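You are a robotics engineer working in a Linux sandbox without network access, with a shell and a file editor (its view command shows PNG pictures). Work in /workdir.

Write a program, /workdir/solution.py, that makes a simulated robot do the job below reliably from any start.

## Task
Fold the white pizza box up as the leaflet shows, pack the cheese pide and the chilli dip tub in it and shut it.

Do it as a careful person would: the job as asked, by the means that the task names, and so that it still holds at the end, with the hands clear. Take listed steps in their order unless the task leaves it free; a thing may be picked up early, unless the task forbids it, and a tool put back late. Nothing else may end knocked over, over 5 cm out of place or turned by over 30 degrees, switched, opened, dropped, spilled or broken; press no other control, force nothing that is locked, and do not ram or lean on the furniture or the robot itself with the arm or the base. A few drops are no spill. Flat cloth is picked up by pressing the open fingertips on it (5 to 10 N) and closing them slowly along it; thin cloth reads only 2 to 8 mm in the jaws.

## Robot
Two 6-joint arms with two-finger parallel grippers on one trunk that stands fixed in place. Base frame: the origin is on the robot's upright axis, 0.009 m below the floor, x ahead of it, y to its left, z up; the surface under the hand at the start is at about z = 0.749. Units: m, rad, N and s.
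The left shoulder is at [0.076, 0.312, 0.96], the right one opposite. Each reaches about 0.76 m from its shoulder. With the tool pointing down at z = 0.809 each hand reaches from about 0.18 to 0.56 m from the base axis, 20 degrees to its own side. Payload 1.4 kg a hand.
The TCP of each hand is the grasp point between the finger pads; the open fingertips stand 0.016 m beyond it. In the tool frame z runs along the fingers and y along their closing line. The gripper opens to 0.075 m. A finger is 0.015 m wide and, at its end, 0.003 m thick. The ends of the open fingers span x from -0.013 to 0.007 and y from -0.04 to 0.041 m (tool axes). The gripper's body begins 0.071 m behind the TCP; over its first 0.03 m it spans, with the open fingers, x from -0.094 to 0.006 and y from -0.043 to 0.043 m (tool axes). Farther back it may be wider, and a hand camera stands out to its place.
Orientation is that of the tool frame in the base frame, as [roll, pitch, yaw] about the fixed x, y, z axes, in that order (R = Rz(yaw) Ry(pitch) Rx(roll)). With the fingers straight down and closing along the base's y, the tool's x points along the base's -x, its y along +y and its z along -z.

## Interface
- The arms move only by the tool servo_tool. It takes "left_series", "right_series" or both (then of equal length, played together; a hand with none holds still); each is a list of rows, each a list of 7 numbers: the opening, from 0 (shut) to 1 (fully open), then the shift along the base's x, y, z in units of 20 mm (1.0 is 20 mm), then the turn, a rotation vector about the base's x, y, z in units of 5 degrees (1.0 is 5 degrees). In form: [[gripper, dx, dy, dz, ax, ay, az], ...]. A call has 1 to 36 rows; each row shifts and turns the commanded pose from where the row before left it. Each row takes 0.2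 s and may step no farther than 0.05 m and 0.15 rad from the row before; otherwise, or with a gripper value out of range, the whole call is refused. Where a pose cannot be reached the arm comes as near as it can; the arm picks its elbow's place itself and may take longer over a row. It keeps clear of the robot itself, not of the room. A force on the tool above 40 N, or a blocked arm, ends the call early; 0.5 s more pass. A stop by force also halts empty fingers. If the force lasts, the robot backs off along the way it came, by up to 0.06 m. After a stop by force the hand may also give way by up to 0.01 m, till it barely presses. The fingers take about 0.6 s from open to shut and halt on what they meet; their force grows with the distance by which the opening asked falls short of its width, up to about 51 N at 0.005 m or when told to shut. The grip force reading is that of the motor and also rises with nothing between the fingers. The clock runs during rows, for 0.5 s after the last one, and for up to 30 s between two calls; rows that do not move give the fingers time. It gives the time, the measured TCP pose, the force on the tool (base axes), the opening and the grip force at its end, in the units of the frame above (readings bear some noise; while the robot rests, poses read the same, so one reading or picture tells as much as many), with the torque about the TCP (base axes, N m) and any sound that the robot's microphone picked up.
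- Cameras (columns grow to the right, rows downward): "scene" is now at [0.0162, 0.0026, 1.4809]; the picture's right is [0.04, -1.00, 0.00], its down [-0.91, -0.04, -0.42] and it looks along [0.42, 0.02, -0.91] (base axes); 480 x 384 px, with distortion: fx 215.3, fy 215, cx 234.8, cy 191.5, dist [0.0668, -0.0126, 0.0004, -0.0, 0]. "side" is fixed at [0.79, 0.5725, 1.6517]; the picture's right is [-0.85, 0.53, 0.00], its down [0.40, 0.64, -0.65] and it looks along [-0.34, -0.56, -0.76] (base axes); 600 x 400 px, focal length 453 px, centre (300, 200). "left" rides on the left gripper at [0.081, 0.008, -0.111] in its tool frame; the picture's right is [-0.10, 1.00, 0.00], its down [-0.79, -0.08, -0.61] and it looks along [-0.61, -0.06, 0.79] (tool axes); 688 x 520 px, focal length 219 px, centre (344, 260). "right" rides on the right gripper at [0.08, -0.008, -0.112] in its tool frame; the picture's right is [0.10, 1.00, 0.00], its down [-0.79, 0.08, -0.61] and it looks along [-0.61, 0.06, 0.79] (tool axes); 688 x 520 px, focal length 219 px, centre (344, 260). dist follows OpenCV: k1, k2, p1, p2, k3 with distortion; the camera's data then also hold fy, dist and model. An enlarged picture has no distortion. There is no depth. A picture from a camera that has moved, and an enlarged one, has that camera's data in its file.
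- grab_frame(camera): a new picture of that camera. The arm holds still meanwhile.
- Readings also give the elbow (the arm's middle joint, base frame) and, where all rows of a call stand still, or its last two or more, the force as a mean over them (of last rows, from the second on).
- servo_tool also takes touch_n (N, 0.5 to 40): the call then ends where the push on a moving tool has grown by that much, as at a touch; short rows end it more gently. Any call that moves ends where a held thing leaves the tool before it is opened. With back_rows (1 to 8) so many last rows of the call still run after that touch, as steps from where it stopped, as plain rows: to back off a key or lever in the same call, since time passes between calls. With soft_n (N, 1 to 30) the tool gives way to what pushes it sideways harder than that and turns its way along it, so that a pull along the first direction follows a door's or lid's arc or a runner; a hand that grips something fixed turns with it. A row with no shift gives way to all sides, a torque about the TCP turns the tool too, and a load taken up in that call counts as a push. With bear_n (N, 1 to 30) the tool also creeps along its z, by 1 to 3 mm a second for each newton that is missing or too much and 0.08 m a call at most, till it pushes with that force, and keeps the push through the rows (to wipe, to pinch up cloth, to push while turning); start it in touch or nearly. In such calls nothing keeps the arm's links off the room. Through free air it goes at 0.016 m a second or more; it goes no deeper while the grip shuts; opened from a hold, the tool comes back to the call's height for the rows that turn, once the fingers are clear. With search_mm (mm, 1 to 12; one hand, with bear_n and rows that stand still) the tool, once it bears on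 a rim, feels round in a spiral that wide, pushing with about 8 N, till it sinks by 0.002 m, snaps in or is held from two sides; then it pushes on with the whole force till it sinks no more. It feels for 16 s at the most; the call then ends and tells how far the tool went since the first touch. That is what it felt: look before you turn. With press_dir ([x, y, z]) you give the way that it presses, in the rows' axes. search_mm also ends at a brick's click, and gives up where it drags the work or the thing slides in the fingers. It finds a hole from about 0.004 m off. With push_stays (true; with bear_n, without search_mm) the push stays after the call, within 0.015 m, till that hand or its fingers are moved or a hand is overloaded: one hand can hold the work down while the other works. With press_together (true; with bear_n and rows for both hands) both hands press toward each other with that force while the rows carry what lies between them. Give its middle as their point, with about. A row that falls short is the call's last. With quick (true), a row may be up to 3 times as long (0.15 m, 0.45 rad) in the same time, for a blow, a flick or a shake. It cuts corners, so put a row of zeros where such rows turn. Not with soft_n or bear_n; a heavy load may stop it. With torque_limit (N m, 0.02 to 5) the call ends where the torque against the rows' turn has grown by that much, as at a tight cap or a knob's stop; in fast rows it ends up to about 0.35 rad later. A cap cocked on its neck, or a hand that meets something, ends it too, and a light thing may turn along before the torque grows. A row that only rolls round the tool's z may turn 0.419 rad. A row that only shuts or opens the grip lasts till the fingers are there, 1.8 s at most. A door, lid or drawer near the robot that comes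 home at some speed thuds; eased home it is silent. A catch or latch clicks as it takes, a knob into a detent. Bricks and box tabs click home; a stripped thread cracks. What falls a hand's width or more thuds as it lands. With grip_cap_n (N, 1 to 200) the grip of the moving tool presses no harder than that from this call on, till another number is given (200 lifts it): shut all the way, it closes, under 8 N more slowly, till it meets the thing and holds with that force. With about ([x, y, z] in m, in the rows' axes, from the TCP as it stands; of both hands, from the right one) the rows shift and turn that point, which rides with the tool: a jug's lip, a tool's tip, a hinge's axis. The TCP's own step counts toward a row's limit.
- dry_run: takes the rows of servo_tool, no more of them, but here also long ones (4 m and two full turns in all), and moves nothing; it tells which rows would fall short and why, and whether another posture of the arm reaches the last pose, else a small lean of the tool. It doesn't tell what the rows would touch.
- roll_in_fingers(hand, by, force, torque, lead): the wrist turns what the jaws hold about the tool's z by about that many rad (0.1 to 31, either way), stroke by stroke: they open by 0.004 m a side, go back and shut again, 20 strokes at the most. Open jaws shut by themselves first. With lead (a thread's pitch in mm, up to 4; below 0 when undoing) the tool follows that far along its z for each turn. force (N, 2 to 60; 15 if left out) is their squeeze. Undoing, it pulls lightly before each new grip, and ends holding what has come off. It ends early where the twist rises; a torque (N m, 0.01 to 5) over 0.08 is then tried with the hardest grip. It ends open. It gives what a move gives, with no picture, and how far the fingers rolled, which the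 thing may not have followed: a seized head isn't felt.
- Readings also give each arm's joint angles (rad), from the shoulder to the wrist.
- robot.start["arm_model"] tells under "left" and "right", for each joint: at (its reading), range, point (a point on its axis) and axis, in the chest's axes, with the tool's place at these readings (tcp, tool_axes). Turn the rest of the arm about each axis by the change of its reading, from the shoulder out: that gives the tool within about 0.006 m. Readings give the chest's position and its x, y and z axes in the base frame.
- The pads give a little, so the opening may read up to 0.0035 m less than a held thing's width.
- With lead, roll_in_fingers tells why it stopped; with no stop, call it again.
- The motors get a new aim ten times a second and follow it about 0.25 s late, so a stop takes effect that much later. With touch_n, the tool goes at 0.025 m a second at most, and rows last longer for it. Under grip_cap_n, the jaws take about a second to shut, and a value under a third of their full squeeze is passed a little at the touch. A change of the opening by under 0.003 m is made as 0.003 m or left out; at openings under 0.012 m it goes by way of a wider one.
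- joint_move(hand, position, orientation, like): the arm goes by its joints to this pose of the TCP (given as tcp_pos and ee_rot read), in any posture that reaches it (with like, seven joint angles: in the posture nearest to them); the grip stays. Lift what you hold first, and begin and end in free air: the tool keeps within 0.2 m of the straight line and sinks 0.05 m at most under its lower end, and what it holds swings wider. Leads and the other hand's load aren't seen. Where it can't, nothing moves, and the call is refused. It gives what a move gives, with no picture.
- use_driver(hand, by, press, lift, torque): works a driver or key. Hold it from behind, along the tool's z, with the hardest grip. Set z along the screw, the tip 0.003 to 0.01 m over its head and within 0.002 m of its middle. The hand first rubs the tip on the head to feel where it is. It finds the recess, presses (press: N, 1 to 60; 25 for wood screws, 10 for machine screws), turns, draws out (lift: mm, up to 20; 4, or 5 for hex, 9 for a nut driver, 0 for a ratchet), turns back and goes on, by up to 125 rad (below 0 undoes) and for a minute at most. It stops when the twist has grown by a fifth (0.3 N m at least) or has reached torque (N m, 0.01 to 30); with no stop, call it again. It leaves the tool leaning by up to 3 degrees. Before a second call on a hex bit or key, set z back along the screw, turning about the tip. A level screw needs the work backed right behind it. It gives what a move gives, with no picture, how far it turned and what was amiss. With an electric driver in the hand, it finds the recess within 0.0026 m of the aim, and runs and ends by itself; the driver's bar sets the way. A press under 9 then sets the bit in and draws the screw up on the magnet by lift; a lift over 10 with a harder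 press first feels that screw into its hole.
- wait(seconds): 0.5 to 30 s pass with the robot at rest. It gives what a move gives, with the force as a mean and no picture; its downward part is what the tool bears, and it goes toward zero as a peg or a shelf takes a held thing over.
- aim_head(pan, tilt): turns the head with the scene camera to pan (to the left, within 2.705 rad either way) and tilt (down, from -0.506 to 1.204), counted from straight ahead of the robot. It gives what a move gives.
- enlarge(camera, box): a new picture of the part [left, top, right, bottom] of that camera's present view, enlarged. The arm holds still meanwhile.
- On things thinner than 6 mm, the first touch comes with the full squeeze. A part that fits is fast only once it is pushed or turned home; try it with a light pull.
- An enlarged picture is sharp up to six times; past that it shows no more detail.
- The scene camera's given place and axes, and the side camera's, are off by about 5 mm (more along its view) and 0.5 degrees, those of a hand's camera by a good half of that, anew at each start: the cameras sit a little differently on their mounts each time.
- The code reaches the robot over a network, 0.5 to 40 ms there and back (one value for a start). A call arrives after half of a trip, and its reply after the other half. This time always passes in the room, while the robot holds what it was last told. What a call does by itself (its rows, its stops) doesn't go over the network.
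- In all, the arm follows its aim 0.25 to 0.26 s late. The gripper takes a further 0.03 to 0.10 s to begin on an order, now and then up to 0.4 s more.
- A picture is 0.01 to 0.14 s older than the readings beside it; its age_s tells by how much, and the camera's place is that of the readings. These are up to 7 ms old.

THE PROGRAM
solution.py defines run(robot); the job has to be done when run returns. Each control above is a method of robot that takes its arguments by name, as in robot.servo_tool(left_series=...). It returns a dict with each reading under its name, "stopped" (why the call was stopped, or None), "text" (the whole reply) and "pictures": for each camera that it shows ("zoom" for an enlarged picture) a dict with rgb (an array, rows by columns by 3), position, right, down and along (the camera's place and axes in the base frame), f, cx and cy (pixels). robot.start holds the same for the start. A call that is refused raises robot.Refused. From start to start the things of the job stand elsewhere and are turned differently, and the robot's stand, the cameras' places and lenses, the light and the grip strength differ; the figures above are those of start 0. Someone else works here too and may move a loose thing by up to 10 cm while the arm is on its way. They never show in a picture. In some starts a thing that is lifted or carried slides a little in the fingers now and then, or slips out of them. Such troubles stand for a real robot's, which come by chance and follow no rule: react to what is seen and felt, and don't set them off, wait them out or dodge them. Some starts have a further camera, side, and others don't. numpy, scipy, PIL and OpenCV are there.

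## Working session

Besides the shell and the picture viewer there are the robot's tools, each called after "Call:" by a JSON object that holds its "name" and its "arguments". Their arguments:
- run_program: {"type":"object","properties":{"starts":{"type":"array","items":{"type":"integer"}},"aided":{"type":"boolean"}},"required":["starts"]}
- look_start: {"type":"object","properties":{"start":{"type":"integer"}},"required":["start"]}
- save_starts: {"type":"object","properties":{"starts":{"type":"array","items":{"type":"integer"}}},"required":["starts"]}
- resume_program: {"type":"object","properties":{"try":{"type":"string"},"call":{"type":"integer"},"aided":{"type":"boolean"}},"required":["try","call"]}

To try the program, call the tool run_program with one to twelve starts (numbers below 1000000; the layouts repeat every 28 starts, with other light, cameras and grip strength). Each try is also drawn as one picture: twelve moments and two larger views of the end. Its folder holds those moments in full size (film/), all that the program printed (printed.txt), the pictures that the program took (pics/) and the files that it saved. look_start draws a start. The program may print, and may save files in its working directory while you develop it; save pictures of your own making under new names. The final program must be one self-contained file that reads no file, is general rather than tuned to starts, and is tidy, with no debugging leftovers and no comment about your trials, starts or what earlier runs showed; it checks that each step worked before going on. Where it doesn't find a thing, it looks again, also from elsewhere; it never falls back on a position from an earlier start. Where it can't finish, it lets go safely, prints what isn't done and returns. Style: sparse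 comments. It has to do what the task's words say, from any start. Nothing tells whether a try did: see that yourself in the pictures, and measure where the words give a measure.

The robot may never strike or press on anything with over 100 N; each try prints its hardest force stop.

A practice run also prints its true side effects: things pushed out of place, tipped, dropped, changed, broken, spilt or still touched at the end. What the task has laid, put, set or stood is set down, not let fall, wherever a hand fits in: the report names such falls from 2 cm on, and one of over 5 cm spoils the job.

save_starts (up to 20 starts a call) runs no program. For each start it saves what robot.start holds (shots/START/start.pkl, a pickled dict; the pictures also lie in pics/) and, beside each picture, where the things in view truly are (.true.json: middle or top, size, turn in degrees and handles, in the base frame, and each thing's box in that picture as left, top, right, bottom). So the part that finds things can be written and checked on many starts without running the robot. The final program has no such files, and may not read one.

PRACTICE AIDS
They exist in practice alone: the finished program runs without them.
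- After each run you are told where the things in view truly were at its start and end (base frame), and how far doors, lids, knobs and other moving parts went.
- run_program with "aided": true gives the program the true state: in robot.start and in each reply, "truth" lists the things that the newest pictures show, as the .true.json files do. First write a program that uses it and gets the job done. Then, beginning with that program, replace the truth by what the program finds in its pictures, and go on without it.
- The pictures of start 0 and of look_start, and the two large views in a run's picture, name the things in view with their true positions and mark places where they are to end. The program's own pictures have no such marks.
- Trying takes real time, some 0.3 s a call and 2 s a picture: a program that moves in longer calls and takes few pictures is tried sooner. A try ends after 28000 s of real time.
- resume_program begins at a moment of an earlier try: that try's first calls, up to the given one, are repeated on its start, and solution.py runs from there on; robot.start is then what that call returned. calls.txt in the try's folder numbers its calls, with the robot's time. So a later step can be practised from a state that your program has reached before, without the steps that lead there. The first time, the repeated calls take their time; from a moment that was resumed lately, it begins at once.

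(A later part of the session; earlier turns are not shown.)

Call:
{"name": "run_program", "arguments": {"starts": [211,223,224,225,226,227,228,252,253,254,255,256], "aided": true}}

```text
start 211: the program ran to its end; ended at 951 s after 425 calls; force stops 0; side effects: none; picture: runs/086_start211/film.png
truly, at the start (base frame, m): white pizza box middle [0.379, -0.096, 0.75], turned -96.0 degrees; cheese pide middle [0.403, 0.286, 0.765], turned -130.0 degrees; white pizza box inside top [0.381, -0.096, 0.751], turned -96.0 degrees; chilli dip tub middle [0.488, -0.338, 0.764], turned 66.0 degrees; white pizza box left front ear middle [0.297, 0.057, 0.75], turned to -0.0 degrees (shut 90.0, open 0.0); white pizza box left side middle [0.394, 0.048, 0.75], turned to 0.0 degrees (shut 90.0, open 0.0); white pizza box left back ear middle [0.487, 0.038, 0.75], turned to 0.0 degrees (shut 90.0, open 0.0); white pizza box front wall middle [0.286, -0.087, 0.75], turned to -0.0 degrees (shut 90.0, open 0.0); pide board middle [0.403, 0.286, 0.751], turned 142.0 degrees; white pizza box wall top middle [0.26, -0.084, 0.75], turned to -0.0 degrees (shut 90.0, open 0.0); white pizza box inner wall middle [0.235, -0.081, 0.75], turned to -0.0 degrees (shut 90.0, open 0.0); white pizza box back wall middle [0.473, -0.105, 0.75], turned to -0.0 degrees (shut 90.0, open 0.0); white pizza box left lid wing middle [0.578, 0.019, 0.75], turned to 0.0 degrees (shut 90.0, open 0.0); white pizza box lid middle [0.562, -0.114, 0.75], turned to -0.0 degrees (shut 90.0, open 0.0); white pizza box right side middle [0.365, -0.239, 0.75], turned to 0.0 degrees (shut 90.0, open 0.0); white pizza box right front ear middle [0.269, -0.23, 0.75], turned to -0.0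 degrees (shut 90.0, open 0.0)
truly, at the end (base frame, m): white pizza box middle [0.378, 0.006, 0.75], turned -92.0 degrees; cheese pide middle [0.375, 0.016, 0.762], turned 82.0 degrees; white pizza box inside top [0.38, 0.006, 0.751], turned -92.0 degrees; chilli dip tub middle [0.409, -0.066, 0.767], turned 64.0 degrees; pide board middle [0.403, 0.286, 0.751], turned 142.0 degrees
truly, parts that move: white pizza box left front ear turns from 90 (shut) to 0 (open) degrees: -0 at the start, -28.2 to 152.8 on the way, 89.6 at the end; white pizza box left side turns from 90 (shut) to 0 (open) degrees: 0 at the start, 0 to 146.7 on the way, 89.5 at the end; white pizza box left back ear turns from 90 (shut) to 0 (open) degrees: 0 at the start, -28.1 to 154.5 on the way, 90.5 at the end; white pizza box front wall turns from 90 (shut) to 0 (open) degrees: -0 at the start, -0 to 91.4 on the way, 89.3 at the end; white pizza box wall top turns from 90 (shut) to 0 (open) degrees: -0 at the start, -0 to 96.9 on the way, 88.1 at the end; white pizza box inner wall turns from 90 (shut) to 0 (open) degrees: -0 at the start, -0 to 108.8 on the way, 91 at the end; white pizza box back wall turns from 90 (shut) to 0 (open) degrees: -0 at the start, -0.9 to 90.6 on the way, 88.9 at the end; white pizza box left lid wing turns from 90 (shut) to 0 (open) degrees: 0 at the start, 0 to 148.3 on the way, 88.3 at the end

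start 223: the program ran to its end; ended at 991 s after 438 calls; force stops 0; side effects: none; picture: runs/086_start223/film.png
truly, at the start (base frame, m): white pizza box middle [0.429, 0.151, 0.733], turned -81.0 degrees; cheese pide middle [0.439, 0.485, 0.748], turned 140.0 degrees; white pizza box inside top [0.431, 0.152, 0.734], turned -81.0 degrees; chilli dip tub middle [0.401, -0.09, 0.747], turned -53.0 degrees; pide board middle [0.439, 0.485, 0.734], turned 52.0 degrees; white pizza box left front ear middle [0.31, 0.277, 0.733], turned to -0.0 degrees (shut 90.0, open 0.0); white pizza box left side middle [0.405, 0.293, 0.733], turned to 0.0 degrees (shut 90.0, open 0.0); white pizza box right front ear middle [0.357, -0.007, 0.733], turned to -0.0 degrees (shut 90.0, open 0.0)
truly, at the end (base frame, m): white pizza box middle [0.374, -0.003, 0.733], turned -92.0 degrees; cheese pide middle [0.373, 0.005, 0.745], turned 82.0 degrees; white pizza box inside top [0.376, -0.003, 0.734], turned -92.0 degrees; chilli dip tub middle [0.404, -0.073, 0.75], turned -86.0 degrees; pide board middle [0.439, 0.486, 0.734], turned 52.0 degrees
truly, parts that move: white pizza box left front ear turns from 90 (shut) to 0 (open) degrees: -0 at the start, -27.1 to 153.1 on the way, 89.6 at the end; white pizza box left side turns from 90 (shut) to 0 (open) degrees: 0 at the start, 0 to 145.7 on the way, 90 at the end; white pizza box right front ear turns from 90 (shut) to 0 (open) degrees: -0 at the start, -28.2 to 152.3 on the way, 89.6 at the end; white pizza box left back ear turns from 90 (shut) to 0 (open) degrees: 0 at the start, -27.1 to 157.2 on the way, 92 at the end; white pizza box front wall turns from 90 (shut) to 0 (open) degrees: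 -0 at the start, -0 to 91.4 on the way, 89.4 at the end; white pizza box wall top turns from 90 (shut) to 0 (open) degrees: -0 at the start, -0 to 97.6 on the way, 84.6 at the end; white pizza box inner wall turns from 90 (shut) to 0 (open) degrees: 0 at the start, 0 to 110.8 on the way, 94.4 at the end; white pizza box back wall turns from 90 (shut) to 0 (open) degrees: -0 at the start, -0.8 to 88.6 on the way, 88.5 at the end

start 224: the program ran to its end; ended at 1005 s after 446 calls; force stops 0; side effects: none; picture: runs/086_start224/film.png
truly, at the start (base frame, m): white pizza box middle [0.357, 0.023, 0.741], turned -119.0 degrees; cheese pide middle [0.429, 0.323, 0.756], turned -116.0 degrees; white pizza box inside top [0.359, 0.022, 0.742], turned -119.0 degrees; chilli dip tub middle [0.379, -0.265, 0.755], turned -159.0 degrees; white pizza box right side middle [0.287, -0.103, 0.741], turned to 0.0 degrees (shut 90.0, open 0.0); white pizza box right back ear middle [0.368, -0.149, 0.741], turned to 0.0 degrees (shut 90.0, open 0.0); white pizza box right front ear middle [0.202, -0.055, 0.741], turned to -0.0 degrees (shut 90.0, open 0.0); white pizza box back wall middle [0.439, -0.024, 0.741], turned to -0.0 degrees (shut 90.0, open 0.0); white pizza box right lid wing middle [0.454, -0.185, 0.741], turned to 0.0 degrees (shut 90.0, open 0.0); white pizza box front wall middle [0.275, 0.069, 0.741], turned to -0.0 degrees (shut 90.0, open 0.0); white pizza box wall top middle [0.253, 0.082, 0.741], turned to -0.0 degrees (shut 90.0, open 0.0); white pizza box lid middle [0.517, -0.067, 0.741], turned to -0.0 degrees (shut 90.0, open 0.0); white pizza box inner wall middle [0.231, 0.094, 0.741], turned to -0.0 degrees (shut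 90.0, open 0.0); pide board middle [0.429, 0.323, 0.742], turned 156.0 degrees; white pizza box left side middle [0.428, 0.148, 0.741], turned to 0.0 degrees (shut 90.0, open 0.0); white pizza box lid flap middle [0.591, -0.109, 0.741], turned to 0.0 degrees (shut 90.0, open 0.0)
truly, at the end (base frame, m): white pizza box middle [0.378, -0.003, 0.741], turned -92.0 degrees; cheese pide middle [0.375, 0.006, 0.753], turned 81.0 degrees; white pizza box inside top [0.38, -0.003, 0.742], turned -92.0 degrees; chilli dip tub middle [0.407, -0.078, 0.758], turned -161.0 degrees; pide board middle [0.429, 0.323, 0.742], turned 156.0 degrees
truly, parts that move: white pizza box right side turns from 90 (shut) to 0 (open) degrees: 0 at the start, 0 to 147.4 on the way, 90.1 at the end; white pizza box right back ear turns from 90 (shut) to 0 (open) degrees: 0 at the start, -31.2 to 150.9 on the way, 89.4 at the end; white pizza box right front ear turns from 90 (shut) to 0 (open) degrees: -0 at the start, -31.3 to 152.6 on the way, 89.6 at the end; white pizza box back wall turns from 90 (shut) to 0 (open) degrees: -0 at the start, -0.9 to 90.5 on the way, 87.9 at the end; white pizza box right lid wing turns from 90 (shut) to 0 (open) degrees: 0 at the start, 0 to 146 on the way, 87.7 at the end; white pizza box front wall turns from 90 (shut) to 0 (open) degrees: -0 at the start, -0 to 91.1 on the way, 89.3 at the end; white pizza box wall top turns from 90 (shut) to 0 (open) degrees: -0 at the start, -0 to 97.6 on the way, 89.6 at the end; white pizza box lid turns from 90 (shut) to 0 (open) degrees: -0 at the start, -0.5 to 95 on the way, 95 at the end

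start 225: the program ran to its end; ended at 1008 s after 444 calls; force stops 0; side effects: none; picture: runs/086_start225/film.png
truly, at the start (base frame, m): white pizza box middle [0.426, 0.102, 0.746], turned -81.0 degrees; cheese pide middle [0.324, 0.422, 0.762], turned -149.0 degrees; white pizza box inside top [0.428, 0.102, 0.748], turned -81.0 degrees; chilli dip tub middle [0.295, -0.131, 0.761], turned -69.0 degrees; white pizza box right front ear middle [0.354, -0.056, 0.746], turned to -0.0 degrees (shut 90.0, open 0.0); white pizza box inner wall middle [0.283, 0.078, 0.746], turned to 0.0 degrees (shut 90.0, open 0.0); white pizza box wall top middle [0.308, 0.082, 0.746], turned to -0.0 degrees (shut 90.0, open 0.0); white pizza box front wall middle [0.333, 0.087, 0.746], turned to -0.0 degrees (shut 90.0, open 0.0); white pizza box right side middle [0.45, -0.04, 0.746], turned to 0.0 degrees (shut 90.0, open 0.0); pide board middle [0.324, 0.422, 0.748], turned 123.0 degrees; white pizza box left front ear middle [0.307, 0.228, 0.746], turned to -0.0 degrees (shut 90.0, open 0.0); white pizza box right back ear middle [0.542, -0.025, 0.746], turned to 0.0 degrees (shut 90.0, open 0.0); white pizza box back wall middle [0.519, 0.117, 0.746], turned to -0.0 degrees (shut 90.0, open 0.0); white pizza box left side middle [0.403, 0.244, 0.746], turned to 0.0 degrees (shut 90.0, open 0.0); white pizza box left back ear middle [0.495, 0.259, 0.746], turned to 0.0 degrees (shut 90.0, open 0.0); white pizza box right lid wing middle [0.632, 0.0, 0.746], turned to 0.0 degrees (shut 90.0, open 0.0)
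truly, at the end (base frame, m): white pizza box middle [0.367, 0.006, 0.746], turned -93.0 degrees; cheese pide middle [0.366, 0.015, 0.759], turned 80.0 degrees; white pizza box inside top [0.369, 0.006, 0.748], turned -93.0 degrees; chilli dip tub middle [0.398, -0.067, 0.764], turned -163.0 degrees; pide board middle [0.324, 0.422, 0.748], turned 123.0 degrees
truly, parts that move: white pizza box right front ear turns from 90 (shut) to 0 (open) degrees: -0 at the start, -30.8 to 152.6 on the way, 89.6 at the end; white pizza box inner wall turns from 90 (shut) to 0 (open) degrees: 0 at the start, 0 to 109.6 on the way, 91.2 at the end; white pizza box wall top turns from 90 (shut) to 0 (open) degrees: -0 at the start, -0 to 97 on the way, 87.9 at the end; white pizza box front wall turns from 90 (shut) to 0 (open) degrees: -0 at the start, -0 to 91.2 on the way, 89.3 at the end; white pizza box right side turns from 90 (shut) to 0 (open) degrees: 0 at the start, 0 to 147.3 on the way, 90.9 at the end; white pizza box left front ear turns from 90 (shut) to 0 (open) degrees: -0 at the start, -26.7 to 153 on the way, 89.6 at the end; white pizza box right back ear turns from 90 (shut) to 0 (open) degrees: 0 at the start, -30.8 to 152.7 on the way, 89.5 at the end; white pizza box back wall turns from 90 (shut) to 0 (open) degrees: -0 at the start, -0.9 to 89.8 on the way, 88 at the end

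start 226: the program ran to its end; ended at 1121 s after 498 calls; force stops 0; side effects: none; picture: runs/086_start226/film.png
truly, at the start (base frame, m): white pizza box middle [0.384, 0.061, 0.732], turned -103.0 degrees; cheese pide middle [0.397, 0.396, 0.748], turned -73.0 degrees; white pizza box inside top [0.385, 0.061, 0.734], turned -103.0 degrees; chilli dip tub middle [0.461, -0.186, 0.747], turned -146.0 degrees; white pizza box right front ear middle [0.258, -0.058, 0.732], turned to -0.0 degrees (shut 90.0, open 0.0); white pizza box right side middle [0.352, -0.08, 0.732], turned to 0.0 degrees (shut 90.0, open 0.0); white pizza box front wall middle [0.292, 0.082, 0.732], turned to -0.0 degrees (shut 90.0, open 0.0); white pizza box wall top middle [0.267, 0.087, 0.732], turned to -0.0 degrees (shut 90.0, open 0.0); white pizza box inner wall middle [0.242, 0.093, 0.732], turned to -0.0 degrees (shut 90.0, open 0.0); white pizza box right back ear middle [0.444, -0.1, 0.732], turned to 0.0 degrees (shut 90.0, open 0.0); white pizza box left front ear middle [0.321, 0.223, 0.732], turned to -0.0 degrees (shut 90.0, open 0.0); white pizza box left side middle [0.415, 0.202, 0.732], turned to 0.0 degrees (shut 90.0, open 0.0); white pizza box back wall middle [0.476, 0.04, 0.732], turned to -0.0 degrees (shut 90.0, open 0.0); pide board middle [0.397, 0.396, 0.734], turned -161.0 degrees; white pizza box right lid wing middle [0.536, -0.11, 0.732], turned to 0.0 degrees (shut 90.0, open 0.0); white pizza box left back ear middle [0.507, 0.181, 0.732], turned to 0.0 degrees (shut 90.0, open 0.0)
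truly, at the end (base frame, m): white pizza box middle [0.357, 0.015, 0.732], turned -109.0 degrees; cheese pide middle [0.359, 0.021, 0.745], turned -111.0 degrees; white pizza box inside top [0.359, 0.015, 0.734], turned -109.0 degrees; chilli dip tub middle [0.375, -0.065, 0.75], turned 171.0 degrees; pide board middle [0.397, 0.396, 0.734], turned -161.0 degrees; white pizza box right lid wing middle [0.425, -0.134, 0.836], turned to 81.3 degrees (shut 90.0, open 0.0)
truly, parts that move: white pizza box right front ear turns from 90 (shut) to 0 (open) degrees: -0 at the start, -27.9 to 152.5 on the way, 89.6 at the end; white pizza box right side turns from 90 (shut) to 0 (open) degrees: 0 at the start, 0 to 146.6 on the way, 90.7 at the end; white pizza box front wall turns from 90 (shut) to 0 (open) degrees: -0 at the start, -0 to 90.8 on the way, 89.4 at the end; white pizza box wall top turns from 90 (shut) to 0 (open) degrees: -0 at the start, -0 to 97.7 on the way, 87.6 at the end; white pizza box inner wall turns from 90 (shut) to 0 (open) degrees: -0 at the start, -0 to 109.5 on the way, 91.5 at the end; white pizza box right back ear turns from 90 (shut) to 0 (open) degrees: 0 at the start, -27.9 to 152.6 on the way, 89 at the end; white pizza box left front ear turns from 90 (shut) to 0 (open) degrees: -0 at the start, -31.5 to 152.4 on the way, 89.6 at the end; white pizza box left side turns from 90 (shut) to 0 (open) degrees: 0 at the start, 0 to 147.4 on the way, 89.6 at the end
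Trouble (shut the box): the right hand is held up
Trouble (shut the box): the box is not where it was seen
Trouble (shut the box): the right hand is held up
Trouble (shut the box): the right hand is held up

start 227: the program ran to its end; ended at 1027 s after 467 calls; force stops 0; side effects: none; picture: runs/086_start227/film.png
truly, at the start (base frame, m): white pizza box middle [0.435, 0.117, 0.747], turned 86.0 degrees; cheese pide middle [0.277, 0.417, 0.763], turned 29.0 degrees; white pizza box inside top [0.434, 0.117, 0.749], turned 86.0 degrees; chilli dip tub middle [0.423, -0.166, 0.762], turned 81.0 degrees; white pizza box right lid wing middle [0.258, 0.262, 0.747], turned to 0.0 degrees (shut 90.0, open 0.0); white pizza box right back ear middle [0.351, 0.266, 0.747], turned to 0.0 degrees (shut 90.0, open 0.0); pide board middle [0.277, 0.417, 0.749], turned -59.0 degrees; white pizza box lid middle [0.252, 0.128, 0.747], turned to 0.0 degrees (shut 90.0, open 0.0); white pizza box right side middle [0.444, 0.261, 0.747], turned to 0.0 degrees (shut 90.0, open 0.0); white pizza box back wall middle [0.341, 0.122, 0.747], turned to -0.0 degrees (shut 90.0, open 0.0); white pizza box lid flap middle [0.168, 0.133, 0.747], turned to 0.0 degrees (shut 90.0, open 0.0); white pizza box right front ear middle [0.541, 0.255, 0.747], turned to -0.0 degrees (shut 90.0, open 0.0); white pizza box left lid wing middle [0.241, -0.006, 0.747], turned to 0.0 degrees (shut 90.0, open 0.0); white pizza box front wall middle [0.529, 0.111, 0.747], turned to -0.0 degrees (shut 90.0, open 0.0); white pizza box left back ear middle [0.333, -0.021, 0.747], turned to 0.0 degrees (shut 90.0, open 0.0); white pizza box wall top middle [0.555, 0.109, 0.747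], turned to -0.0 degrees (shut 90.0, open 0.0)
truly, at the end (base frame, m): white pizza box middle [0.377, 0.001, 0.747], turned -92.0 degrees; cheese pide middle [0.375, 0.012, 0.76], turned -97.0 degrees; white pizza box inside top [0.379, 0.001, 0.749], turned -92.0 degrees; chilli dip tub middle [0.412, -0.069, 0.765], turned 51.0 degrees; pide board middle [0.277, 0.417, 0.749], turned -59.0 degrees
truly, parts that move: white pizza box right lid wing turns from 90 (shut) to 0 (open) degrees: 0 at the start, 0 to 147.1 on the way, 87.6 at the end; white pizza box right back ear turns from 90 (shut) to 0 (open) degrees: 0 at the start, -27.9 to 157.3 on the way, 89.4 at the end; white pizza box lid turns from 90 (shut) to 0 (open) degrees: 0 at the start, -0.8 to 93.1 on the way, 92.8 at the end; white pizza box right side turns from 90 (shut) to 0 (open) degrees: 0 at the start, 0 to 146.5 on the way, 89.7 at the end; white pizza box back wall turns from 90 (shut) to 0 (open) degrees: -0 at the start, -0.8 to 89.8 on the way, 89.8 at the end; white pizza box lid flap turns from 90 (shut) to 0 (open) degrees: 0 at the start, -8.3 to 128.4 on the way, 86.7 at the end; white pizza box right front ear turns from 90 (shut) to 0 (open) degrees: -0 at the start, -27.9 to 152.8 on the way, 89.6 at the end; white pizza box left lid wing turns from 90 (shut) to 0 (open) degrees: 0 at the start, 0 to 146.1 on the way, 87.6 at the end

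start 228: the program ran to its end; ended at 975 s after 425 calls; force stops 0; side effects: none; picture: runs/086_start228/film.png
truly, at the start (base frame, m): white pizza box middle [0.296, 0.021, 0.738], turned -102.0 degrees; cheese pide middle [0.548, 0.318, 0.753], turned -40.0 degrees; white pizza box inside top [0.297, 0.02, 0.739], turned -102.0 degrees; chilli dip tub middle [0.374, -0.263, 0.752], turned 135.0 degrees; white pizza box right back ear middle [0.356, -0.14, 0.738], turned to 0.0 degrees (shut 90.0, open 0.0); white pizza box right side middle [0.265, -0.12, 0.738], turned to 0.0 degrees (shut 90.0, open 0.0); white pizza box right lid wing middle [0.449, -0.15, 0.738], turned to 0.0 degrees (shut 90.0, open 0.0); white pizza box back wall middle [0.388, 0.0, 0.738], turned to -0.0 degrees (shut 90.0, open 0.0); white pizza box right front ear middle [0.17, -0.099, 0.738], turned to -0.0 degrees (shut 90.0, open 0.0); white pizza box lid middle [0.475, -0.019, 0.738], turned to -0.0 degrees (shut 90.0, open 0.0); white pizza box front wall middle [0.204, 0.041, 0.738], turned to -0.0 degrees (shut 90.0, open 0.0); white pizza box wall top middle [0.178, 0.047, 0.738], turned to -0.0 degrees (shut 90.0, open 0.0); white pizza box inner wall middle [0.154, 0.052, 0.738], turned to -0.0 degrees (shut 90.0, open 0.0); white pizza box lid flap middle [0.557, -0.037, 0.738], turned to 0.0 degrees (shut 90.0, open 0.0); white pizza box left back ear middle [0.418, 0.141, 0.738], turned to 0.0 degrees (shut 90.0, open 0.0); white pizza box left side middle [0.327, 0.161, 0.738], turned to 0.0 degrees (shut 90.0, open 0.0)
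truly, at the end (base frame, m): white pizza box middle [0.372, -0.002, 0.738], turned -93.0 degrees; cheese pide middle [0.37, 0.005, 0.75], turned -98.0 degrees; white pizza box inside top [0.373, -0.003, 0.739], turned -93.0 degrees; chilli dip tub middle [0.404, -0.076, 0.755], turned 132.0 degrees
truly, parts that move: white pizza box right back ear turns from 90 (shut) to 0 (open) degrees: 0 at the start, -28.6 to 148.1 on the way, 89.4 at the end; white pizza box right side turns from 90 (shut) to 0 (open) degrees: 0 at the start, 0 to 146.8 on the way, 90.2 at the end; white pizza box right lid wing turns from 90 (shut) to 0 (open) degrees: 0 at the start, 0 to 145 on the way, 87.7 at the end; white pizza box back wall turns from 90 (shut) to 0 (open) degrees: -0 at the start, -0.8 to 90.4 on the way, 89 at the end; white pizza box right front ear turns from 90 (shut) to 0 (open) degrees: -0 at the start, -28.7 to 157.4 on the way, 89.6 at the end; white pizza box lid turns from 90 (shut) to 0 (open) degrees: -0 at the start, -0.9 to 93.9 on the way, 93.9 at the end; white pizza box front wall turns from 90 (shut) to 0 (open) degrees: -0 at the start, -0 to 91.3 on the way, 89.3 at the end; white pizza box wall top turns from 90 (shut) to 0 (open) degrees: -0 at the start, -0 to 95 on the way, 88.3 at the end

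start 252: the program ran to its end; ended at 1009 s after 450 calls; force stops 0; side effects: none; picture: runs/086_start252/film.png
truly, at the start (base frame, m): white pizza box middle [0.357, 0.023, 0.746], turned -119.0 degrees; cheese pide middle [0.429, 0.323, 0.762], turned -116.0 degrees; white pizza box inside top [0.359, 0.022, 0.748], turned -119.0 degrees; chilli dip tub middle [0.379, -0.265, 0.761], turned -159.0 degrees; white pizza box right side middle [0.287, -0.103, 0.746], turned to 0.0 degrees (shut 90.0, open 0.0); white pizza box right back ear middle [0.368, -0.149, 0.746], turned to 0.0 degrees (shut 90.0, open 0.0); white pizza box right front ear middle [0.202, -0.055, 0.746], turned to -0.0 degrees (shut 90.0, open 0.0); white pizza box back wall middle [0.439, -0.024, 0.746], turned to -0.0 degrees (shut 90.0, open 0.0); white pizza box front wall middle [0.275, 0.069, 0.746], turned to -0.0 degrees (shut 90.0, open 0.0); white pizza box right lid wing middle [0.454, -0.185, 0.746], turned to 0.0 degrees (shut 90.0, open 0.0); white pizza box wall top middle [0.253, 0.082, 0.746], turned to -0.0 degrees (shut 90.0, open 0.0); white pizza box lid middle [0.517, -0.067, 0.746], turned to -0.0 degrees (shut 90.0, open 0.0); white pizza box inner wall middle [0.231, 0.094, 0.746], turned to -0.0 degrees (shut 90.0, open 0.0); white pizza box left side middle [0.428, 0.148, 0.746], turned to 0.0 degrees (shut 90.0, open 0.0); white pizza box left back ear middle [0.51, 0.102, 0.746], turned to 0.0 degrees (shut 90.0, open 0.0); white pizza box lid flap middle [0.591, -0.109, 0.746], turned to 0.0 degrees (shut 90.0, open 0.0)
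truly, at the end (base frame, m): white pizza box middle [0.372, 0.004, 0.746], turned -91.0 degrees; cheese pide middle [0.368, 0.012, 0.759], turned 83.0 degrees; white pizza box inside top [0.374, 0.004, 0.748], turned -91.0 degrees; chilli dip tub middle [0.405, -0.068, 0.764], turned 168.0 degrees; pide board middle [0.429, 0.323, 0.748], turned 156.0 degrees
truly, parts that move: white pizza box right side turns from 90 (shut) to 0 (open) degrees: 0 at the start, 0 to 146.7 on the way, 89.8 at the end; white pizza box right back ear turns from 90 (shut) to 0 (open) degrees: 0 at the start, -28.1 to 154.2 on the way, 89.4 at the end; white pizza box right front ear turns from 90 (shut) to 0 (open) degrees: -0 at the start, -28.1 to 152.1 on the way, 89.6 at the end; white pizza box back wall turns from 90 (shut) to 0 (open) degrees: -0 at the start, -0.8 to 90.3 on the way, 33.8 at the end; white pizza box front wall turns from 90 (shut) to 0 (open) degrees: -0 at the start, -0 to 91.3 on the way, 89.3 at the end; white pizza box right lid wing turns from 90 (shut) to 0 (open) degrees: 0 at the start, 0 to 146.7 on the way, 87.6 at the end; white pizza box wall top turns from 90 (shut) to 0 (open) degrees: -0 at the start, -0 to 98.1 on the way, 88.3 at the end; white pizza box lid turns from 90 (shut) to 0 (open) degrees: -0 at the start, -1.7 to 94.3 on the way, 94.3 at the end

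start 253: the program ran to its end; ended at 1091 s after 484 calls; force stops 0; side effects: none; picture: runs/086_start253/film.png
truly, at the start (base frame, m): white pizza box middle [0.426, 0.102, 0.737], turned -81.0 degrees; cheese pide middle [0.324, 0.422, 0.753], turned -149.0 degrees; white pizza box inside top [0.428, 0.102, 0.739], turned -81.0 degrees; chilli dip tub middle [0.295, -0.131, 0.752], turned -69.0 degrees; white pizza box right front ear middle [0.354, -0.056, 0.737], turned to -0.0 degrees (shut 90.0, open 0.0); white pizza box inner wall middle [0.283, 0.078, 0.737], turned to 0.0 degrees (shut 90.0, open 0.0); white pizza box wall top middle [0.308, 0.082, 0.737], turned to -0.0 degrees (shut 90.0, open 0.0); white pizza box front wall middle [0.333, 0.087, 0.737], turned to -0.0 degrees (shut 90.0, open 0.0); pide board middle [0.324, 0.422, 0.739], turned 123.0 degrees; white pizza box right side middle [0.45, -0.04, 0.737], turned to 0.0 degrees (shut 90.0, open 0.0); white pizza box right back ear middle [0.542, -0.025, 0.737], turned to 0.0 degrees (shut 90.0, open 0.0); white pizza box left front ear middle [0.307, 0.228, 0.737], turned to -0.0 degrees (shut 90.0, open 0.0); white pizza box back wall middle [0.519, 0.117, 0.737], turned to -0.0 degrees (shut 90.0, open 0.0); white pizza box left side middle [0.403, 0.244, 0.737], turned to 0.0 degrees (shut 90.0, open 0.0); white pizza box right lid wing middle [0.632, 0.0, 0.737], turned to 0.0 degrees (shut 90.0, open 0.0); white pizza box left back ear middle [0.495, 0.259, 0.737], turned to 0.0 degrees (shut 90.0, open 0.0)
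truly, at the end (base frame, m): white pizza box middle [0.381, 0.001, 0.737], turned -93.0 degrees; cheese pide middle [0.379, 0.007, 0.75], turned 80.0 degrees; white pizza box inside top [0.382, 0.001, 0.739], turned -93.0 degrees; chilli dip tub middle [0.412, -0.07, 0.755], turned -104.0 degrees; pide board middle [0.324, 0.422, 0.739], turned 123.0 degrees
truly, parts that move: white pizza box right front ear turns from 90 (shut) to 0 (open) degrees: -0 at the start, -68.6 to 158.3 on the way, 89.6 at the end; white pizza box inner wall turns from 90 (shut) to 0 (open) degrees: 0 at the start, 0 to 109.4 on the way, 90 at the end; white pizza box wall top turns from 90 (shut) to 0 (open) degrees: -0 at the start, -0 to 98.1 on the way, 89.1 at the end; white pizza box front wall turns from 90 (shut) to 0 (open) degrees: -0 at the start, -0 to 91.1 on the way, 89.3 at the end; white pizza box right side turns from 90 (shut) to 0 (open) degrees: 0 at the start, 0 to 157.8 on the way, 90.1 at the end; white pizza box right back ear turns from 90 (shut) to 0 (open) degrees: 0 at the start, -68.5 to 152.6 on the way, 89.4 at the end; white pizza box left front ear turns from 90 (shut) to 0 (open) degrees: -0 at the start, -72.8 to 157.9 on the way, 89.6 at the end; white pizza box back wall turns from 90 (shut) to 0 (open) degrees: -0 at the start, -0.9 to 90.5 on the way, 87.4 at the end
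Trouble (lay the box ready): the tub is not in the fingers

start 254: the program ran to its end; ended at 1014 s after 453 calls; force stops 0; side effects: none; picture: runs/086_start254/film.png
truly, at the start (base frame, m): white pizza box middle [0.384, 0.061, 0.739], turned -103.0 degrees; cheese pide middle [0.397, 0.396, 0.755], turned -73.0 degrees; white pizza box inside top [0.385, 0.061, 0.741], turned -103.0 degrees; chilli dip tub middle [0.461, -0.186, 0.754], turned -146.0 degrees; white pizza box left front ear middle [0.321, 0.223, 0.739], turned to -0.0 degrees (shut 90.0, open 0.0); white pizza box left side middle [0.415, 0.202, 0.739], turned to 0.0 degrees (shut 90.0, open 0.0); white pizza box front wall middle [0.292, 0.082, 0.739], turned to -0.0 degrees (shut 90.0, open 0.0); white pizza box wall top middle [0.267, 0.087, 0.739], turned to -0.0 degrees (shut 90.0, open 0.0); white pizza box inner wall middle [0.242, 0.093, 0.739], turned to -0.0 degrees (shut 90.0, open 0.0); white pizza box left back ear middle [0.507, 0.181, 0.739], turned to 0.0 degrees (shut 90.0, open 0.0); pide board middle [0.397, 0.396, 0.741], turned -161.0 degrees; white pizza box back wall middle [0.476, 0.04, 0.739], turned to -0.0 degrees (shut 90.0, open 0.0); white pizza box left lid wing middle [0.595, 0.151, 0.739], turned to 0.0 degrees (shut 90.0, open 0.0); white pizza box right front ear middle [0.258, -0.058, 0.739], turned to -0.0 degrees (shut 90.0, open 0.0); white pizza box right side middle [0.352, -0.08, 0.739], turned to 0.0 degrees (shut 90.0, open 0.0); white pizza box lid middle [0.563, 0.021, 0.739], turned to -0.0 degrees (shut 90.0, open 0.0)
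truly, at the end (base frame, m): white pizza box middle [0.386, 0.005, 0.739], turned -92.0 degrees; cheese pide middle [0.377, 0.016, 0.752], turned -101.0 degrees; white pizza box inside top [0.387, 0.005, 0.741], turned -92.0 degrees; chilli dip tub middle [0.409, -0.069, 0.757], turned -155.0 degrees; pide board middle [0.397, 0.396, 0.741], turned -161.0 degrees
truly, parts that move: white pizza box left front ear turns from 90 (shut) to 0 (open) degrees: -0 at the start, -28 to 152.7 on the way, 89.6 at the end; white pizza box left side turns from 90 (shut) to 0 (open) degrees: 0 at the start, 0 to 146.6 on the way, 90 at the end; white pizza box front wall turns from 90 (shut) to 0 (open) degrees: -0 at the start, -0 to 90.9 on the way, 89.4 at the end; white pizza box wall top turns from 90 (shut) to 0 (open) degrees: -0 at the start, -0 to 93.1 on the way, 85.4 at the end; white pizza box inner wall turns from 90 (shut) to 0 (open) degrees: -0 at the start, -0 to 109.7 on the way, 93.7 at the end; white pizza box left back ear turns from 90 (shut) to 0 (open) degrees: 0 at the start, -28 to 156.8 on the way, 92 at the end; white pizza box back wall turns from 90 (shut) to 0 (open) degrees: -0 at the start, -0.9 to 90.6 on the way, 89.1 at the end; white pizza box left lid wing turns from 90 (shut) to 0 (open) degrees: 0 at the start, 0 to 149.8 on the way, 89.1 at the end

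start 255: the program ran to its end; ended at 1030 s after 460 calls; force stops 0; side effects: none; picture: runs/086_start255/film.png
truly, at the start (base frame, m): white pizza box middle [0.435, 0.117, 0.742], turned 86.0 degrees; cheese pide middle [0.277, 0.417, 0.758], turned 29.0 degrees; white pizza box inside top [0.434, 0.117, 0.744], turned 86.0 degrees; chilli dip tub middle [0.423, -0.166, 0.757], turned 81.0 degrees; white pizza box right back ear middle [0.351, 0.266, 0.742], turned to 0.0 degrees (shut 90.0, open 0.0); white pizza box right lid wing middle [0.258, 0.262, 0.742], turned to 0.0 degrees (shut 90.0, open 0.0); white pizza box back wall middle [0.341, 0.122, 0.742], turned to -0.0 degrees (shut 90.0, open 0.0); white pizza box lid middle [0.252, 0.128, 0.742], turned to 0.0 degrees (shut 90.0, open 0.0); white pizza box right side middle [0.444, 0.261, 0.742], turned to 0.0 degrees (shut 90.0, open 0.0); white pizza box lid flap middle [0.168, 0.133, 0.742], turned to 0.0 degrees (shut 90.0, open 0.0); pide board middle [0.277, 0.417, 0.744], turned -59.0 degrees; white pizza box right front ear middle [0.541, 0.255, 0.742], turned to -0.0 degrees (shut 90.0, open 0.0); white pizza box front wall middle [0.529, 0.111, 0.742], turned to -0.0 degrees (shut 90.0, open 0.0); white pizza box left lid wing middle [0.241, -0.006, 0.742], turned to 0.0 degrees (shut 90.0, open 0.0); white pizza box left back ear middle [0.333, -0.021, 0.742], turned to 0.0 degrees (shut 90.0, open 0.0); white pizza box wall top middle [0.555, 0.109, 0.742], turned to -0.0 degrees (shut 90.0, open 0.0)
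truly, at the end (base frame, m): white pizza box middle [0.383, -0.009, 0.742], turned -92.0 degrees; cheese pide middle [0.373, -0.002, 0.755], turned -100.0 degrees; white pizza box inside top [0.385, -0.009, 0.744], turned -92.0 degrees; chilli dip tub middle [0.412, -0.078, 0.76], turned 70.0 degrees; pide board middle [0.277, 0.417, 0.744], turned -59.0 degrees
truly, parts that move: white pizza box right back ear turns from 90 (shut) to 0 (open) degrees: 0 at the start, -28.4 to 155.1 on the way, 89.4 at the end; white pizza box right lid wing turns from 90 (shut) to 0 (open) degrees: 0 at the start, 0 to 148.3 on the way, 88.1 at the end; white pizza box back wall turns from 90 (shut) to 0 (open) degrees: -0 at the start, -1 to 90.6 on the way, 88.9 at the end; white pizza box lid turns from 90 (shut) to 0 (open) degrees: 0 at the start, -0.8 to 93.9 on the way, 93.8 at the end; white pizza box right side turns from 90 (shut) to 0 (open) degrees: 0 at the start, 0 to 146.7 on the way, 89.6 at the end; white pizza box lid flap turns from 90 (shut) to 0 (open) degrees: 0 at the start, -13.4 to 129.3 on the way, 85.8 at the end; white pizza box right front ear turns from 90 (shut) to 0 (open) degrees: -0 at the start, -28.4 to 157.7 on the way, 89.6 at the end; white pizza box front wall turns from 90 (shut) to 0 (open) degrees: -0 at the start, -0 to 91.2 on the way, 89.3 at the end

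start 256: the program ran to its end; ended at 988 s after 434 calls; force stops 0; side effects: none; picture: runs/086_start256/film.png
truly, at the start (base frame, m): white pizza box middle [0.296, 0.021, 0.738], turned -102.0 degrees; cheese pide middle [0.548, 0.318, 0.753], turned -40.0 degrees; white pizza box inside top [0.297, 0.02, 0.739], turned -102.0 degrees; chilli dip tub middle [0.374, -0.263, 0.752], turned 135.0 degrees; white pizza box right side middle [0.265, -0.12, 0.738], turned to 0.0 degrees (shut 90.0, open 0.0); white pizza box right front ear middle [0.17, -0.099, 0.738], turned to -0.0 degrees (shut 90.0, open 0.0); white pizza box right back ear middle [0.356, -0.14, 0.738], turned to 0.0 degrees (shut 90.0, open 0.0); white pizza box front wall middle [0.204, 0.041, 0.738], turned to -0.0 degrees (shut 90.0, open 0.0); white pizza box back wall middle [0.388, 0.0, 0.738], turned to -0.0 degrees (shut 90.0, open 0.0); white pizza box wall top middle [0.178, 0.047, 0.738], turned to -0.0 degrees (shut 90.0, open 0.0); white pizza box inner wall middle [0.154, 0.052, 0.738], turned to -0.0 degrees (shut 90.0, open 0.0); white pizza box right lid wing middle [0.449, -0.15, 0.738], turned to 0.0 degrees (shut 90.0, open 0.0); white pizza box lid middle [0.475, -0.019, 0.738], turned to -0.0 degrees (shut 90.0, open 0.0); white pizza box left side middle [0.327, 0.161, 0.738], turned to 0.0 degrees (shut 90.0, open 0.0); white pizza box left front ear middle [0.232, 0.182, 0.738], turned to 0.0 degrees (shut 90.0, open 0.0); white pizza box left back ear middle [0.418, 0.141, 0.738], turned to 0.0 degrees (shut 90.0, open 0.0)
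truly, at the end (base frame, m): white pizza box middle [0.381, -0.001, 0.738], turned -92.0 degrees; cheese pide middle [0.377, 0.004, 0.75], turned -97.0 degrees; white pizza box inside top [0.383, -0.001, 0.739], turned -92.0 degrees; chilli dip tub middle [0.413, -0.073, 0.755], turned 133.0 degrees
truly, parts that move: white pizza box right side turns from 90 (shut) to 0 (open) degrees: 0 at the start, 0 to 147.6 on the way, 90.1 at the end; white pizza box right front ear turns from 90 (shut) to 0 (open) degrees: -0 at the start, -32.3 to 157.8 on the way, 89.6 at the end; white pizza box right back ear turns from 90 (shut) to 0 (open) degrees: 0 at the start, -32.2 to 153.5 on the way, 89.4 at the end; white pizza box front wall turns from 90 (shut) to 0 (open) degrees: -0 at the start, -0 to 91.2 on the way, 89.3 at the end; white pizza box back wall turns from 90 (shut) to 0 (open) degrees: -0 at the start, -0.9 to 90.5 on the way, 88.3 at the end; white pizza box wall top turns from 90 (shut) to 0 (open) degrees: -0 at the start, -0 to 98.1 on the way, 91 at the end; white pizza box inner wall turns from 90 (shut) to 0 (open) degrees: -0 at the start, -0 to 109.6 on the way, 88.1 at the end; white pizza box right lid wing turns from 90 (shut) to 0 (open) degrees: 0 at the start, 0 to 148.5 on the way, 88.3 at the end
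```

```bash
cd /workdir && cp old/final_085.py solution.py; tools/sum 086; tools/seg 086_211 'CP.*right side' 'CP.*left front ear' | grep -E 'look|ERROR|why|AGAIN|CP|l\.(grip|down|fold)' | cut -c1-140
```

```text
start211 | 425 shut the box t 951 real 1245 | again:RB again:LB 
      LS90 RS90 RF90 RB90 LF90 LB91 front89 rim87 inner91 back89 lid94 LW88 RW88 flap86
start223 | 438 shut the box t 991 real 1240 | again:RB again:LB 
      LS90 RS90 RF90 RB90 LF90 LB94 front89 rim86 inner95 back89 lid94 LW89 RW89 flap86
start224 | 446 shut the box t 1005 real 1270 | again:RB again:LB 
      LS88 RS90 RF90 RB90 LF90 LB92 front90 rim88 inner91 back87 lid95 RW87 flap85 LW89
start225 | 444 shut the box t 1008 real 1293 | again:RB again:LB 
      LS90 RS90 RF90 RB89 LF90 LB92 front89 rim88 inner92 back86 lid95 LW89 RW88 flap85
start226 | 430 pack the tub t 956 real 1219 | again:RB again:LB 
    ERR after CP 430 pack the tub: Failed('the right hand is held up') [('shut', 1717), ('play', 832)]
    again:shut the box 
    ERR after CP 430 pack the tub: Failed('the box is not where it was seen') [('shift_box', 1575), ('approach', 1344)]
    again:shut the box 
    ERR after CP 430 pack the tub: Failed('the right hand is held up') [('shut', 1717), ('play', 832)]
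    again:shut the box 
    ERR after CP 430 pack the tub: Failed('the right hand is held up') [('shut', 1717), ('play', 832)]
    again:shut the box 
    ERR after CP 430 pack the tub: Failed('it did not work in 4 tries') [('work', 1819), ('achieve', 1758)]
    
      LS90 RS90 RF90 RB91 LF90 LB92 front89 rim88 inner92 back91 lid42 LW88 RW81 flap124
start227 | 467 shut the box t 1027 real 1303 | again:RB 
      LS88 RS90 RF90 RB89 LF90 LB86 front89 rim90 inner88 back90 lid93 LW87 RW88 flap87
start228 | 425 shut the box t 975 real 1240 | again:RF again:LF again:LB 
      LS88 RS90 RF90 RB90 LF91 LB90 front90 rim89 inner90 back89 lid94 RW86 flap86 LW89
start252 | 450 shut the box t 1009 real 1277 | again:RB again:LB 
      LS91 RS90 RF90 RB89 LF90 LB90 front90 rim88 inner90 back34 lid94 LW89 RW88 flap86
start253 | 484 shut the box t 1091 real 1369 | 
    ERR after CP 66 find the box with the hands: Failed('the tub is not in the fingers') [('place_blank', 1215), ('clear_tub', 1306), ('carry', 1279)]
    again:lay the box re again:RF again:RB again:LF again:LB 
      LS91 RS90 RF90 RB91 LF90 LB91 front90 rim90 inner90 back86 lid96 LW89 RW89 flap84
start254 | 453 shut the box t 1014 real 1309 | again:RB again:LB again:Rwing 
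      LS90 RS90 RF90 RB90 LF90 LB93 front89 rim85 inner94 back89 lid94 LW89 RW89 flap86
start255 | 460 shut the box t 1030 real 1306 | again:RF again:RB 
      LS90 RS91 RF90 RB90 LF90 LB90 front90 rim87 inner93 back89 lid94 RW88 flap86 LW88
start256 | 434 shut the box t 988 real 1244 | again:RF again:LB 
      LS88 RS90 RF90 RB90 LF90 LB91 front90 rim90 inner90 back86 lid95 RW89 flap85 LW89
== CP 117 fold the right side t 192 real 207
 l.fold (93 -17 24) e(-2 -7 2) F(-10 1 -12) LS=145 LF=-24 LB=-24
 look 158 458/443 [401. -51.] -98 [-5. -3.] RS=87/87 LS=86/87
== CP 158 fold the left side t 265 real 306
 look 171 419/433 [401. -51.] -98 [-5. -3.] RS=86/87 RF=93/90 LS=86/87
== CP 171 fold the right front ear t 308 real 359
 look 183 428/446 [402. -52.] -98 [-5. -4.] RS=87/87 RF=93/90 RB=83/83 LS=86/87
AGAIN fold the right back ear
 look 195 431/445 [402. -54.] -98 [-6. -4.] RS=86/86 RF=93/90 RB=92/92 LS=86/87
== CP 195 fold the right back ear t 377 real 452
 l.grip (104 -98 28) e(2 2 1) F(0 -1 0) g2 LF=34
 l.fold (106 -35 29) e(0 -1 2) F(0 0 -1) g2 LS=85 LF=153
 look 208 439/461 [402. -53.] -98 [-5. -4.] RS=86/86 RF=93/90 RB=92/92 LS=86/86 LF=91/90
== CP 208 fold the left front ear t 419 real 506
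```

```bash
cd /workdir && tools/seg 086_226 'CP.*fold the flap' | grep -Ev '^ *(found|plan|[lr].(lift|carry))' | sed -E 's/ front=[0-9/]+ rim=[0-9/]+ inner=[0-9/]+//; s/ RS=[0-9]+\/.*//' | cut -c1-170; echo; tools/seg 086_253 'CP 66' 'CP.*lay the' zzz | grep -Ev 'plan|drag|press' | head -16 | cut -c1-130; ls runs/086_start226/pics/*.png | tail -22 | xargs -n1 basename | tr '\n' ' '
```

```text
== CP 385 fold the flap t 873 real 1133
 shift to [0.37 0. ] -89.99999999999999
 sight left 147 132 4.1
 l.grip (-2 -69 29) e(-2 -1 1) F(0 0 -1) g9 box+[2 0 0 0 0]
 l.slide (-2 -91 29) e(-4 3 1) F(0 0 0) g9 box+[-23 1 0 1 0]
 look 396 245/293 [375. -2.] -90 [-6. -5.] back=31/35 lid=17/12 flap=78/76
== CP 396 move the box within reach t 896 real 1153
 look 397 237/293 [375. -2.] -90 [-6. -5.] back=31/35 lid=17/12 flap=78/76
 l.lower (371 5 735) e(0 -1 7) F(1 0 -3) g48 
 look 411 239/293 [376. -2.] -90 [-5. -5.] back=31/35 lid=17/12 flap=78/76
== CP 413 pack the pide t 928 real 1187
 look 414 235/293 [376. -2.] -90 [-5. -5.] back=31/35 lid=17/12 flap=78/76
 r.lower (406 -71 741) e(0 1 5) F(1 0 -2) g47 
 look 428 237/293 [376. -2.] -90 [-5. -5.] back=31/35 lid=17/12 flap=78/76
== CP 430 pack the tub t 956 real 1219
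 sight left 251 251 0.6
 r.fold (40 8 127) e(-5 25 17) F(-3 -3 -7) lid=42 RB=91 box+[2 2 0 1 0]
 l.tuck (53 -78 39) e(3 -10 0) F(-1 1 -1) g11 r.tuck (40 1 113) e(-5 25 13) F(-2 -3 -6) back=90 flap=120 box+[-15 -5 0 -8 0]
ERROR Failed('the right hand is held up') [('shut', 1717), ('play', 832)]
 shut 0.6089783
 look 442 0/358 [368. 11.] -103 [ 9. -2.] back=35/79 lid=45/32 flap=57/77
AGAIN shut the box
 shift to [0.38 0.03] -87.0
 sight left 54 137 15.6
ERROR Failed('the box is not where it was seen') [('shift_box', 1575), ('approach', 1344)]
 shut 0.8333333
 look 452 0/374 [353. 8.] -110 [-6. -5.] back=35/46 lid=33/20 flap=74/76
AGAIN shut the box
 shift to [0.37 0. ] -89.99999999999999
 sight left 141 139 3.2
 l.down (-2 -66 31) e(-2 2 3) F(0 0 -2) back=46 lid=20 flap=76 box+[ -9 13 0 -13 0]
 l.grip (-1 -68 28) e(-1 0 0) F(0 0 0) g9 inner=92 box+[ 2 -1 0 0 0]
 l.slide (-25 -45 28) e(0 0 0) F(0 0 0) g9 box+[17 -7 0 19 0]
 l.leave (-23 -46 69) e(2 0 -4) F(0 0 2) rim=88
 look 463 280/392 [374. -0.] -91 [-4. -5.] back=35/45 lid=33/20 flap=74/76
 sight left 243 239 0.5
 l.grip (49 -67 38) e(-1 0 1) F(0 1 -2) g13 box+[2 0 0 0 0]
 r.fold (39 7 126) e(-6 24 16) F(-2 -3 -7) back=91 lid=42 RW=84
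 l.tuck (51 -78 40) e(1 -10 1) F(0 1 -1) g10 r.tuck (41 2 113) e(-4 26 13) F(-2 -3 -6) flap=120 box+[-13 -4 0 -5 0]
ERROR Failed('the right hand is held up') [('shut', 1717), ('play', 832)]
 shut 0.8304036
 look 475 0/367 [357. 3.] -106 [-6. -6.] back=43/81 lid=27/34 flap=73/77
AGAIN shut the box
 shift to [0.37 0. ] -89.99999999999999
 sight left 138 140 3.4
 l.down (0 -65 31) e(0 3 3) F(-1 1 -2) back=46 lid=22 flap=77 box+[ -4 8 0 -10 0]
 l.grip (0 -68 29) e(0 0 1) F(0 0 -1) g9 box+[2 0 0 0 0]
 l.slide (-19 -53 29) e(0 0 1) F(0 0 0) g9 box+[12 -5 0 15 0]
 look 486 288/388 [373. -1.] -91 [-4. -5.] back=43/46 lid=27/21 flap=73/77
 sight left 250 248 0.6
 l.grip (49 -67 38) e(-1 0 1) F(0 1 -1) g13 box+[2 0 0 0 0]
 r.fold (39 8 123) e(-6 26 13) F(-1 -4 -6) back=91 lid=42
 l.tuck (50 -78 39) e(0 -10 0) F(0 1 0) g9 r.tuck (40 3 113) e(-5 27 13) F(-2 -3 -6) flap=124 RW=81 box+[-13 -4 0 -4 0]
ERROR Failed('the right hand is held up') [('shut', 1717), ('play', 832)]
 shut 0.74193317
 look 498 0/339 [364. 6.] -109 [ 7. -9.] back=43/79 lid=35/33 flap=66/77
AGAIN shut the box
ERROR Failed('it did not work in 4 tries') [('work', 1819), ('achieve', 1758)]

== CP 66 find the box with the hands t 103 real 92
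 found tub [ 292. -130.] 0 [-3. 1.] -69.0 0
 found tub [ 291. -129.] 0 [-4. 2.] -69.0 0
 r.lift (290 -133 761) e(-2 -2 -2) F(0 0 2) 
ERROR Failed('the tub is not in the fingers') [('place_blank', 1215), ('clear_tub', 1306), ('carry', 1279)]
 look 78 491/491 [421. 103.] -81 [-5. 1.]
AGAIN lay the box ready
 found tub [ 366. -190.] 0 [-5. 1.] -70.0 0
 found tub [ 366. -189.] 0 [-5. 2.] -70.0 0
 r.lift (364 -191 760) e(-2 -1 -4) F(0 0 2) g46 
 r.carry (315 -304 766) e(0 1 -1) F(0 0 1) g46 
 r.lower (317 -304 752) e(2 1 3) F(0 0 -3) g46 
 goal [0.38 0. ] -89.99999999999999 miss [ -41. -103.] -9.0
 sight right 367 368 0.7
 look 99 491/491 [387. 15.] -87 [-4. 1.]
 found tub [ 318. -306.] 0 [-4. 1.] -101.0 0
484_left.png 492_zoom.png 493_zoom.png 494_scene.png 495_zoom.png 498_left.png 502_zoom.png 503_zoom.png 504_scene.png 505_zoom.png 508_left.png 514_zoom.png 517_left.png 525_zoom.png 526_zoom.png 527_scene.png 528_zoom.png 531_left.png 537_zoom.png 540_left.png 548_zoom.png 549_zoom.png 
```

```bash
cd /workdir && for s in 086_start226 086_start254 086_start223 086_start228 086_start224 084_start37 084_start210; do sed -n '/CP.*pack the pide/,$p' runs/$s/log.txt | grep -E 'look' | sed -n 2p | sed -E 's/.* RS=/RS=/;s/\?//g'; sed -n '/CP.*pack the tub/,$p' runs/$s/log.txt | grep -E 'r.fold|r.down' | head -2 | sed 's/  */ /g'; done; P=runs/086_start226/pics; ls $P/*.png | tail -26 | head -4 | xargs -n1 basename | tr '\n' ' '; python3 - <<E
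import cv2,numpy as np
f=['$P/514_zoom.png','$P/525_zoom.png','$P/548_zoom.png']
ims=[cv2.resize(cv2.imread(x)[40:384,70:410],None,fx=1.4,fy=1.4,interpolation=cv2.INTER_CUBIC) for x in f]
cv2.imwrite('pics/m0.png',np.hstack(ims))
E
```

```text
RS=89/91 RF=92/90 RB=91/90 RW=85/86 LS=89/90 LF=91/90 LB=91/91 LW=89/88
 l.down (48 -67 39) e(-2 0 2) F(0 2 -2) g31 r.down (88 179 43) e(3 0 -5) F(-1 1 0) 
 r.fold (40 8 127) e(-5 25 17) F(-3 -3 -7) lid=42 RB=91 box+[2 2 0 1 0]
RS=89/90 RF=92/90 RB=91/84 RW=87/89 LS=89/90 LF=92/90 LB=92/92 LW=90/89
 l.down (49 -69 39) e(-1 -2 2) F(0 3 -3) r.down (89 176 41) e(4 -3 -6) F(-1 0 0) 
 r.fold (50 -24 106) e(5 -6 -4) F(-1 -1 -3) lid=61 RB=90
RS=89/90 RF=92/90 RB=90/90 RW=87/89 LS=89/90 LF=91/90 LB=93/92 LW=89/89
 l.down (48 -66 39) e(-2 1 2) F(-1 1 -1) g31 r.down (85 178 42) e(0 -2 -3) F(0 0 0) 
 r.fold (46 -22 107) e(1 -4 -3) F(0 -1 -2) lid=61 box+[1 2 0 1 0]
RS=89/90 RF=95/90 RB=87/87 RW=85/86 LS=89/90 LF=95/90 LB=91/90 LW=90/89
 l.down (49 -66 38) e(-1 1 1) F(0 0 0) r.down (87 176 45) e(2 -2 -4) F(0 -1 0) 
 r.fold (48 -22 106) e(3 -4 -4) F(-1 -1 -2) lid=60 RB=90 box+[ 2 2 -1 1 -1]
RS=89/90 RF=92/90 RB=90/90 RW=87/87 LS=89/90 LF=91/90 LB=91/92 LW=90/89
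 l.down (49 -66 39) e(-1 1 2) F(0 0 0) g33 r.down (89 176 43) e(4 -2 -5) F(-1 1 0) 
 r.fold (49 -24 105) e(4 -6 -5) F(-1 -1 -2) lid=61 box+[1 2 0 2 0]
RS=89/89 RF=91/90 RB=90/90 RW=87/86 LS=89/89 LF=89/90 LB=87/86 LW=90/89
 l.down (47 -69 39) e(-3 -2 2) F(-1 3 -4) r.down (90 178 41) e(5 -2 -5) F(-1 0 0) 
 r.fold (50 -24 105) e(5 -6 -5) F(-1 -1 -3) lid=60
RS=89/90 RF=92/90 RB=87/87 RW=86/88 LS=89/89 LF=90/90 LB=91/90 LW=91/89
 l.down (46 -67 40) e(-4 0 3) F(0 2 -3) r.down (86 173 53) e(1 -2 -3) F(0 0 0) 
 r.fold (48 -22 107) e(3 -4 -3) F(-1 -1 -2) lid=60 RB=90 box+[2 1 0 1 0]
470_right.png 479_zoom.png 480_scene.png 481_zoom.png 
```

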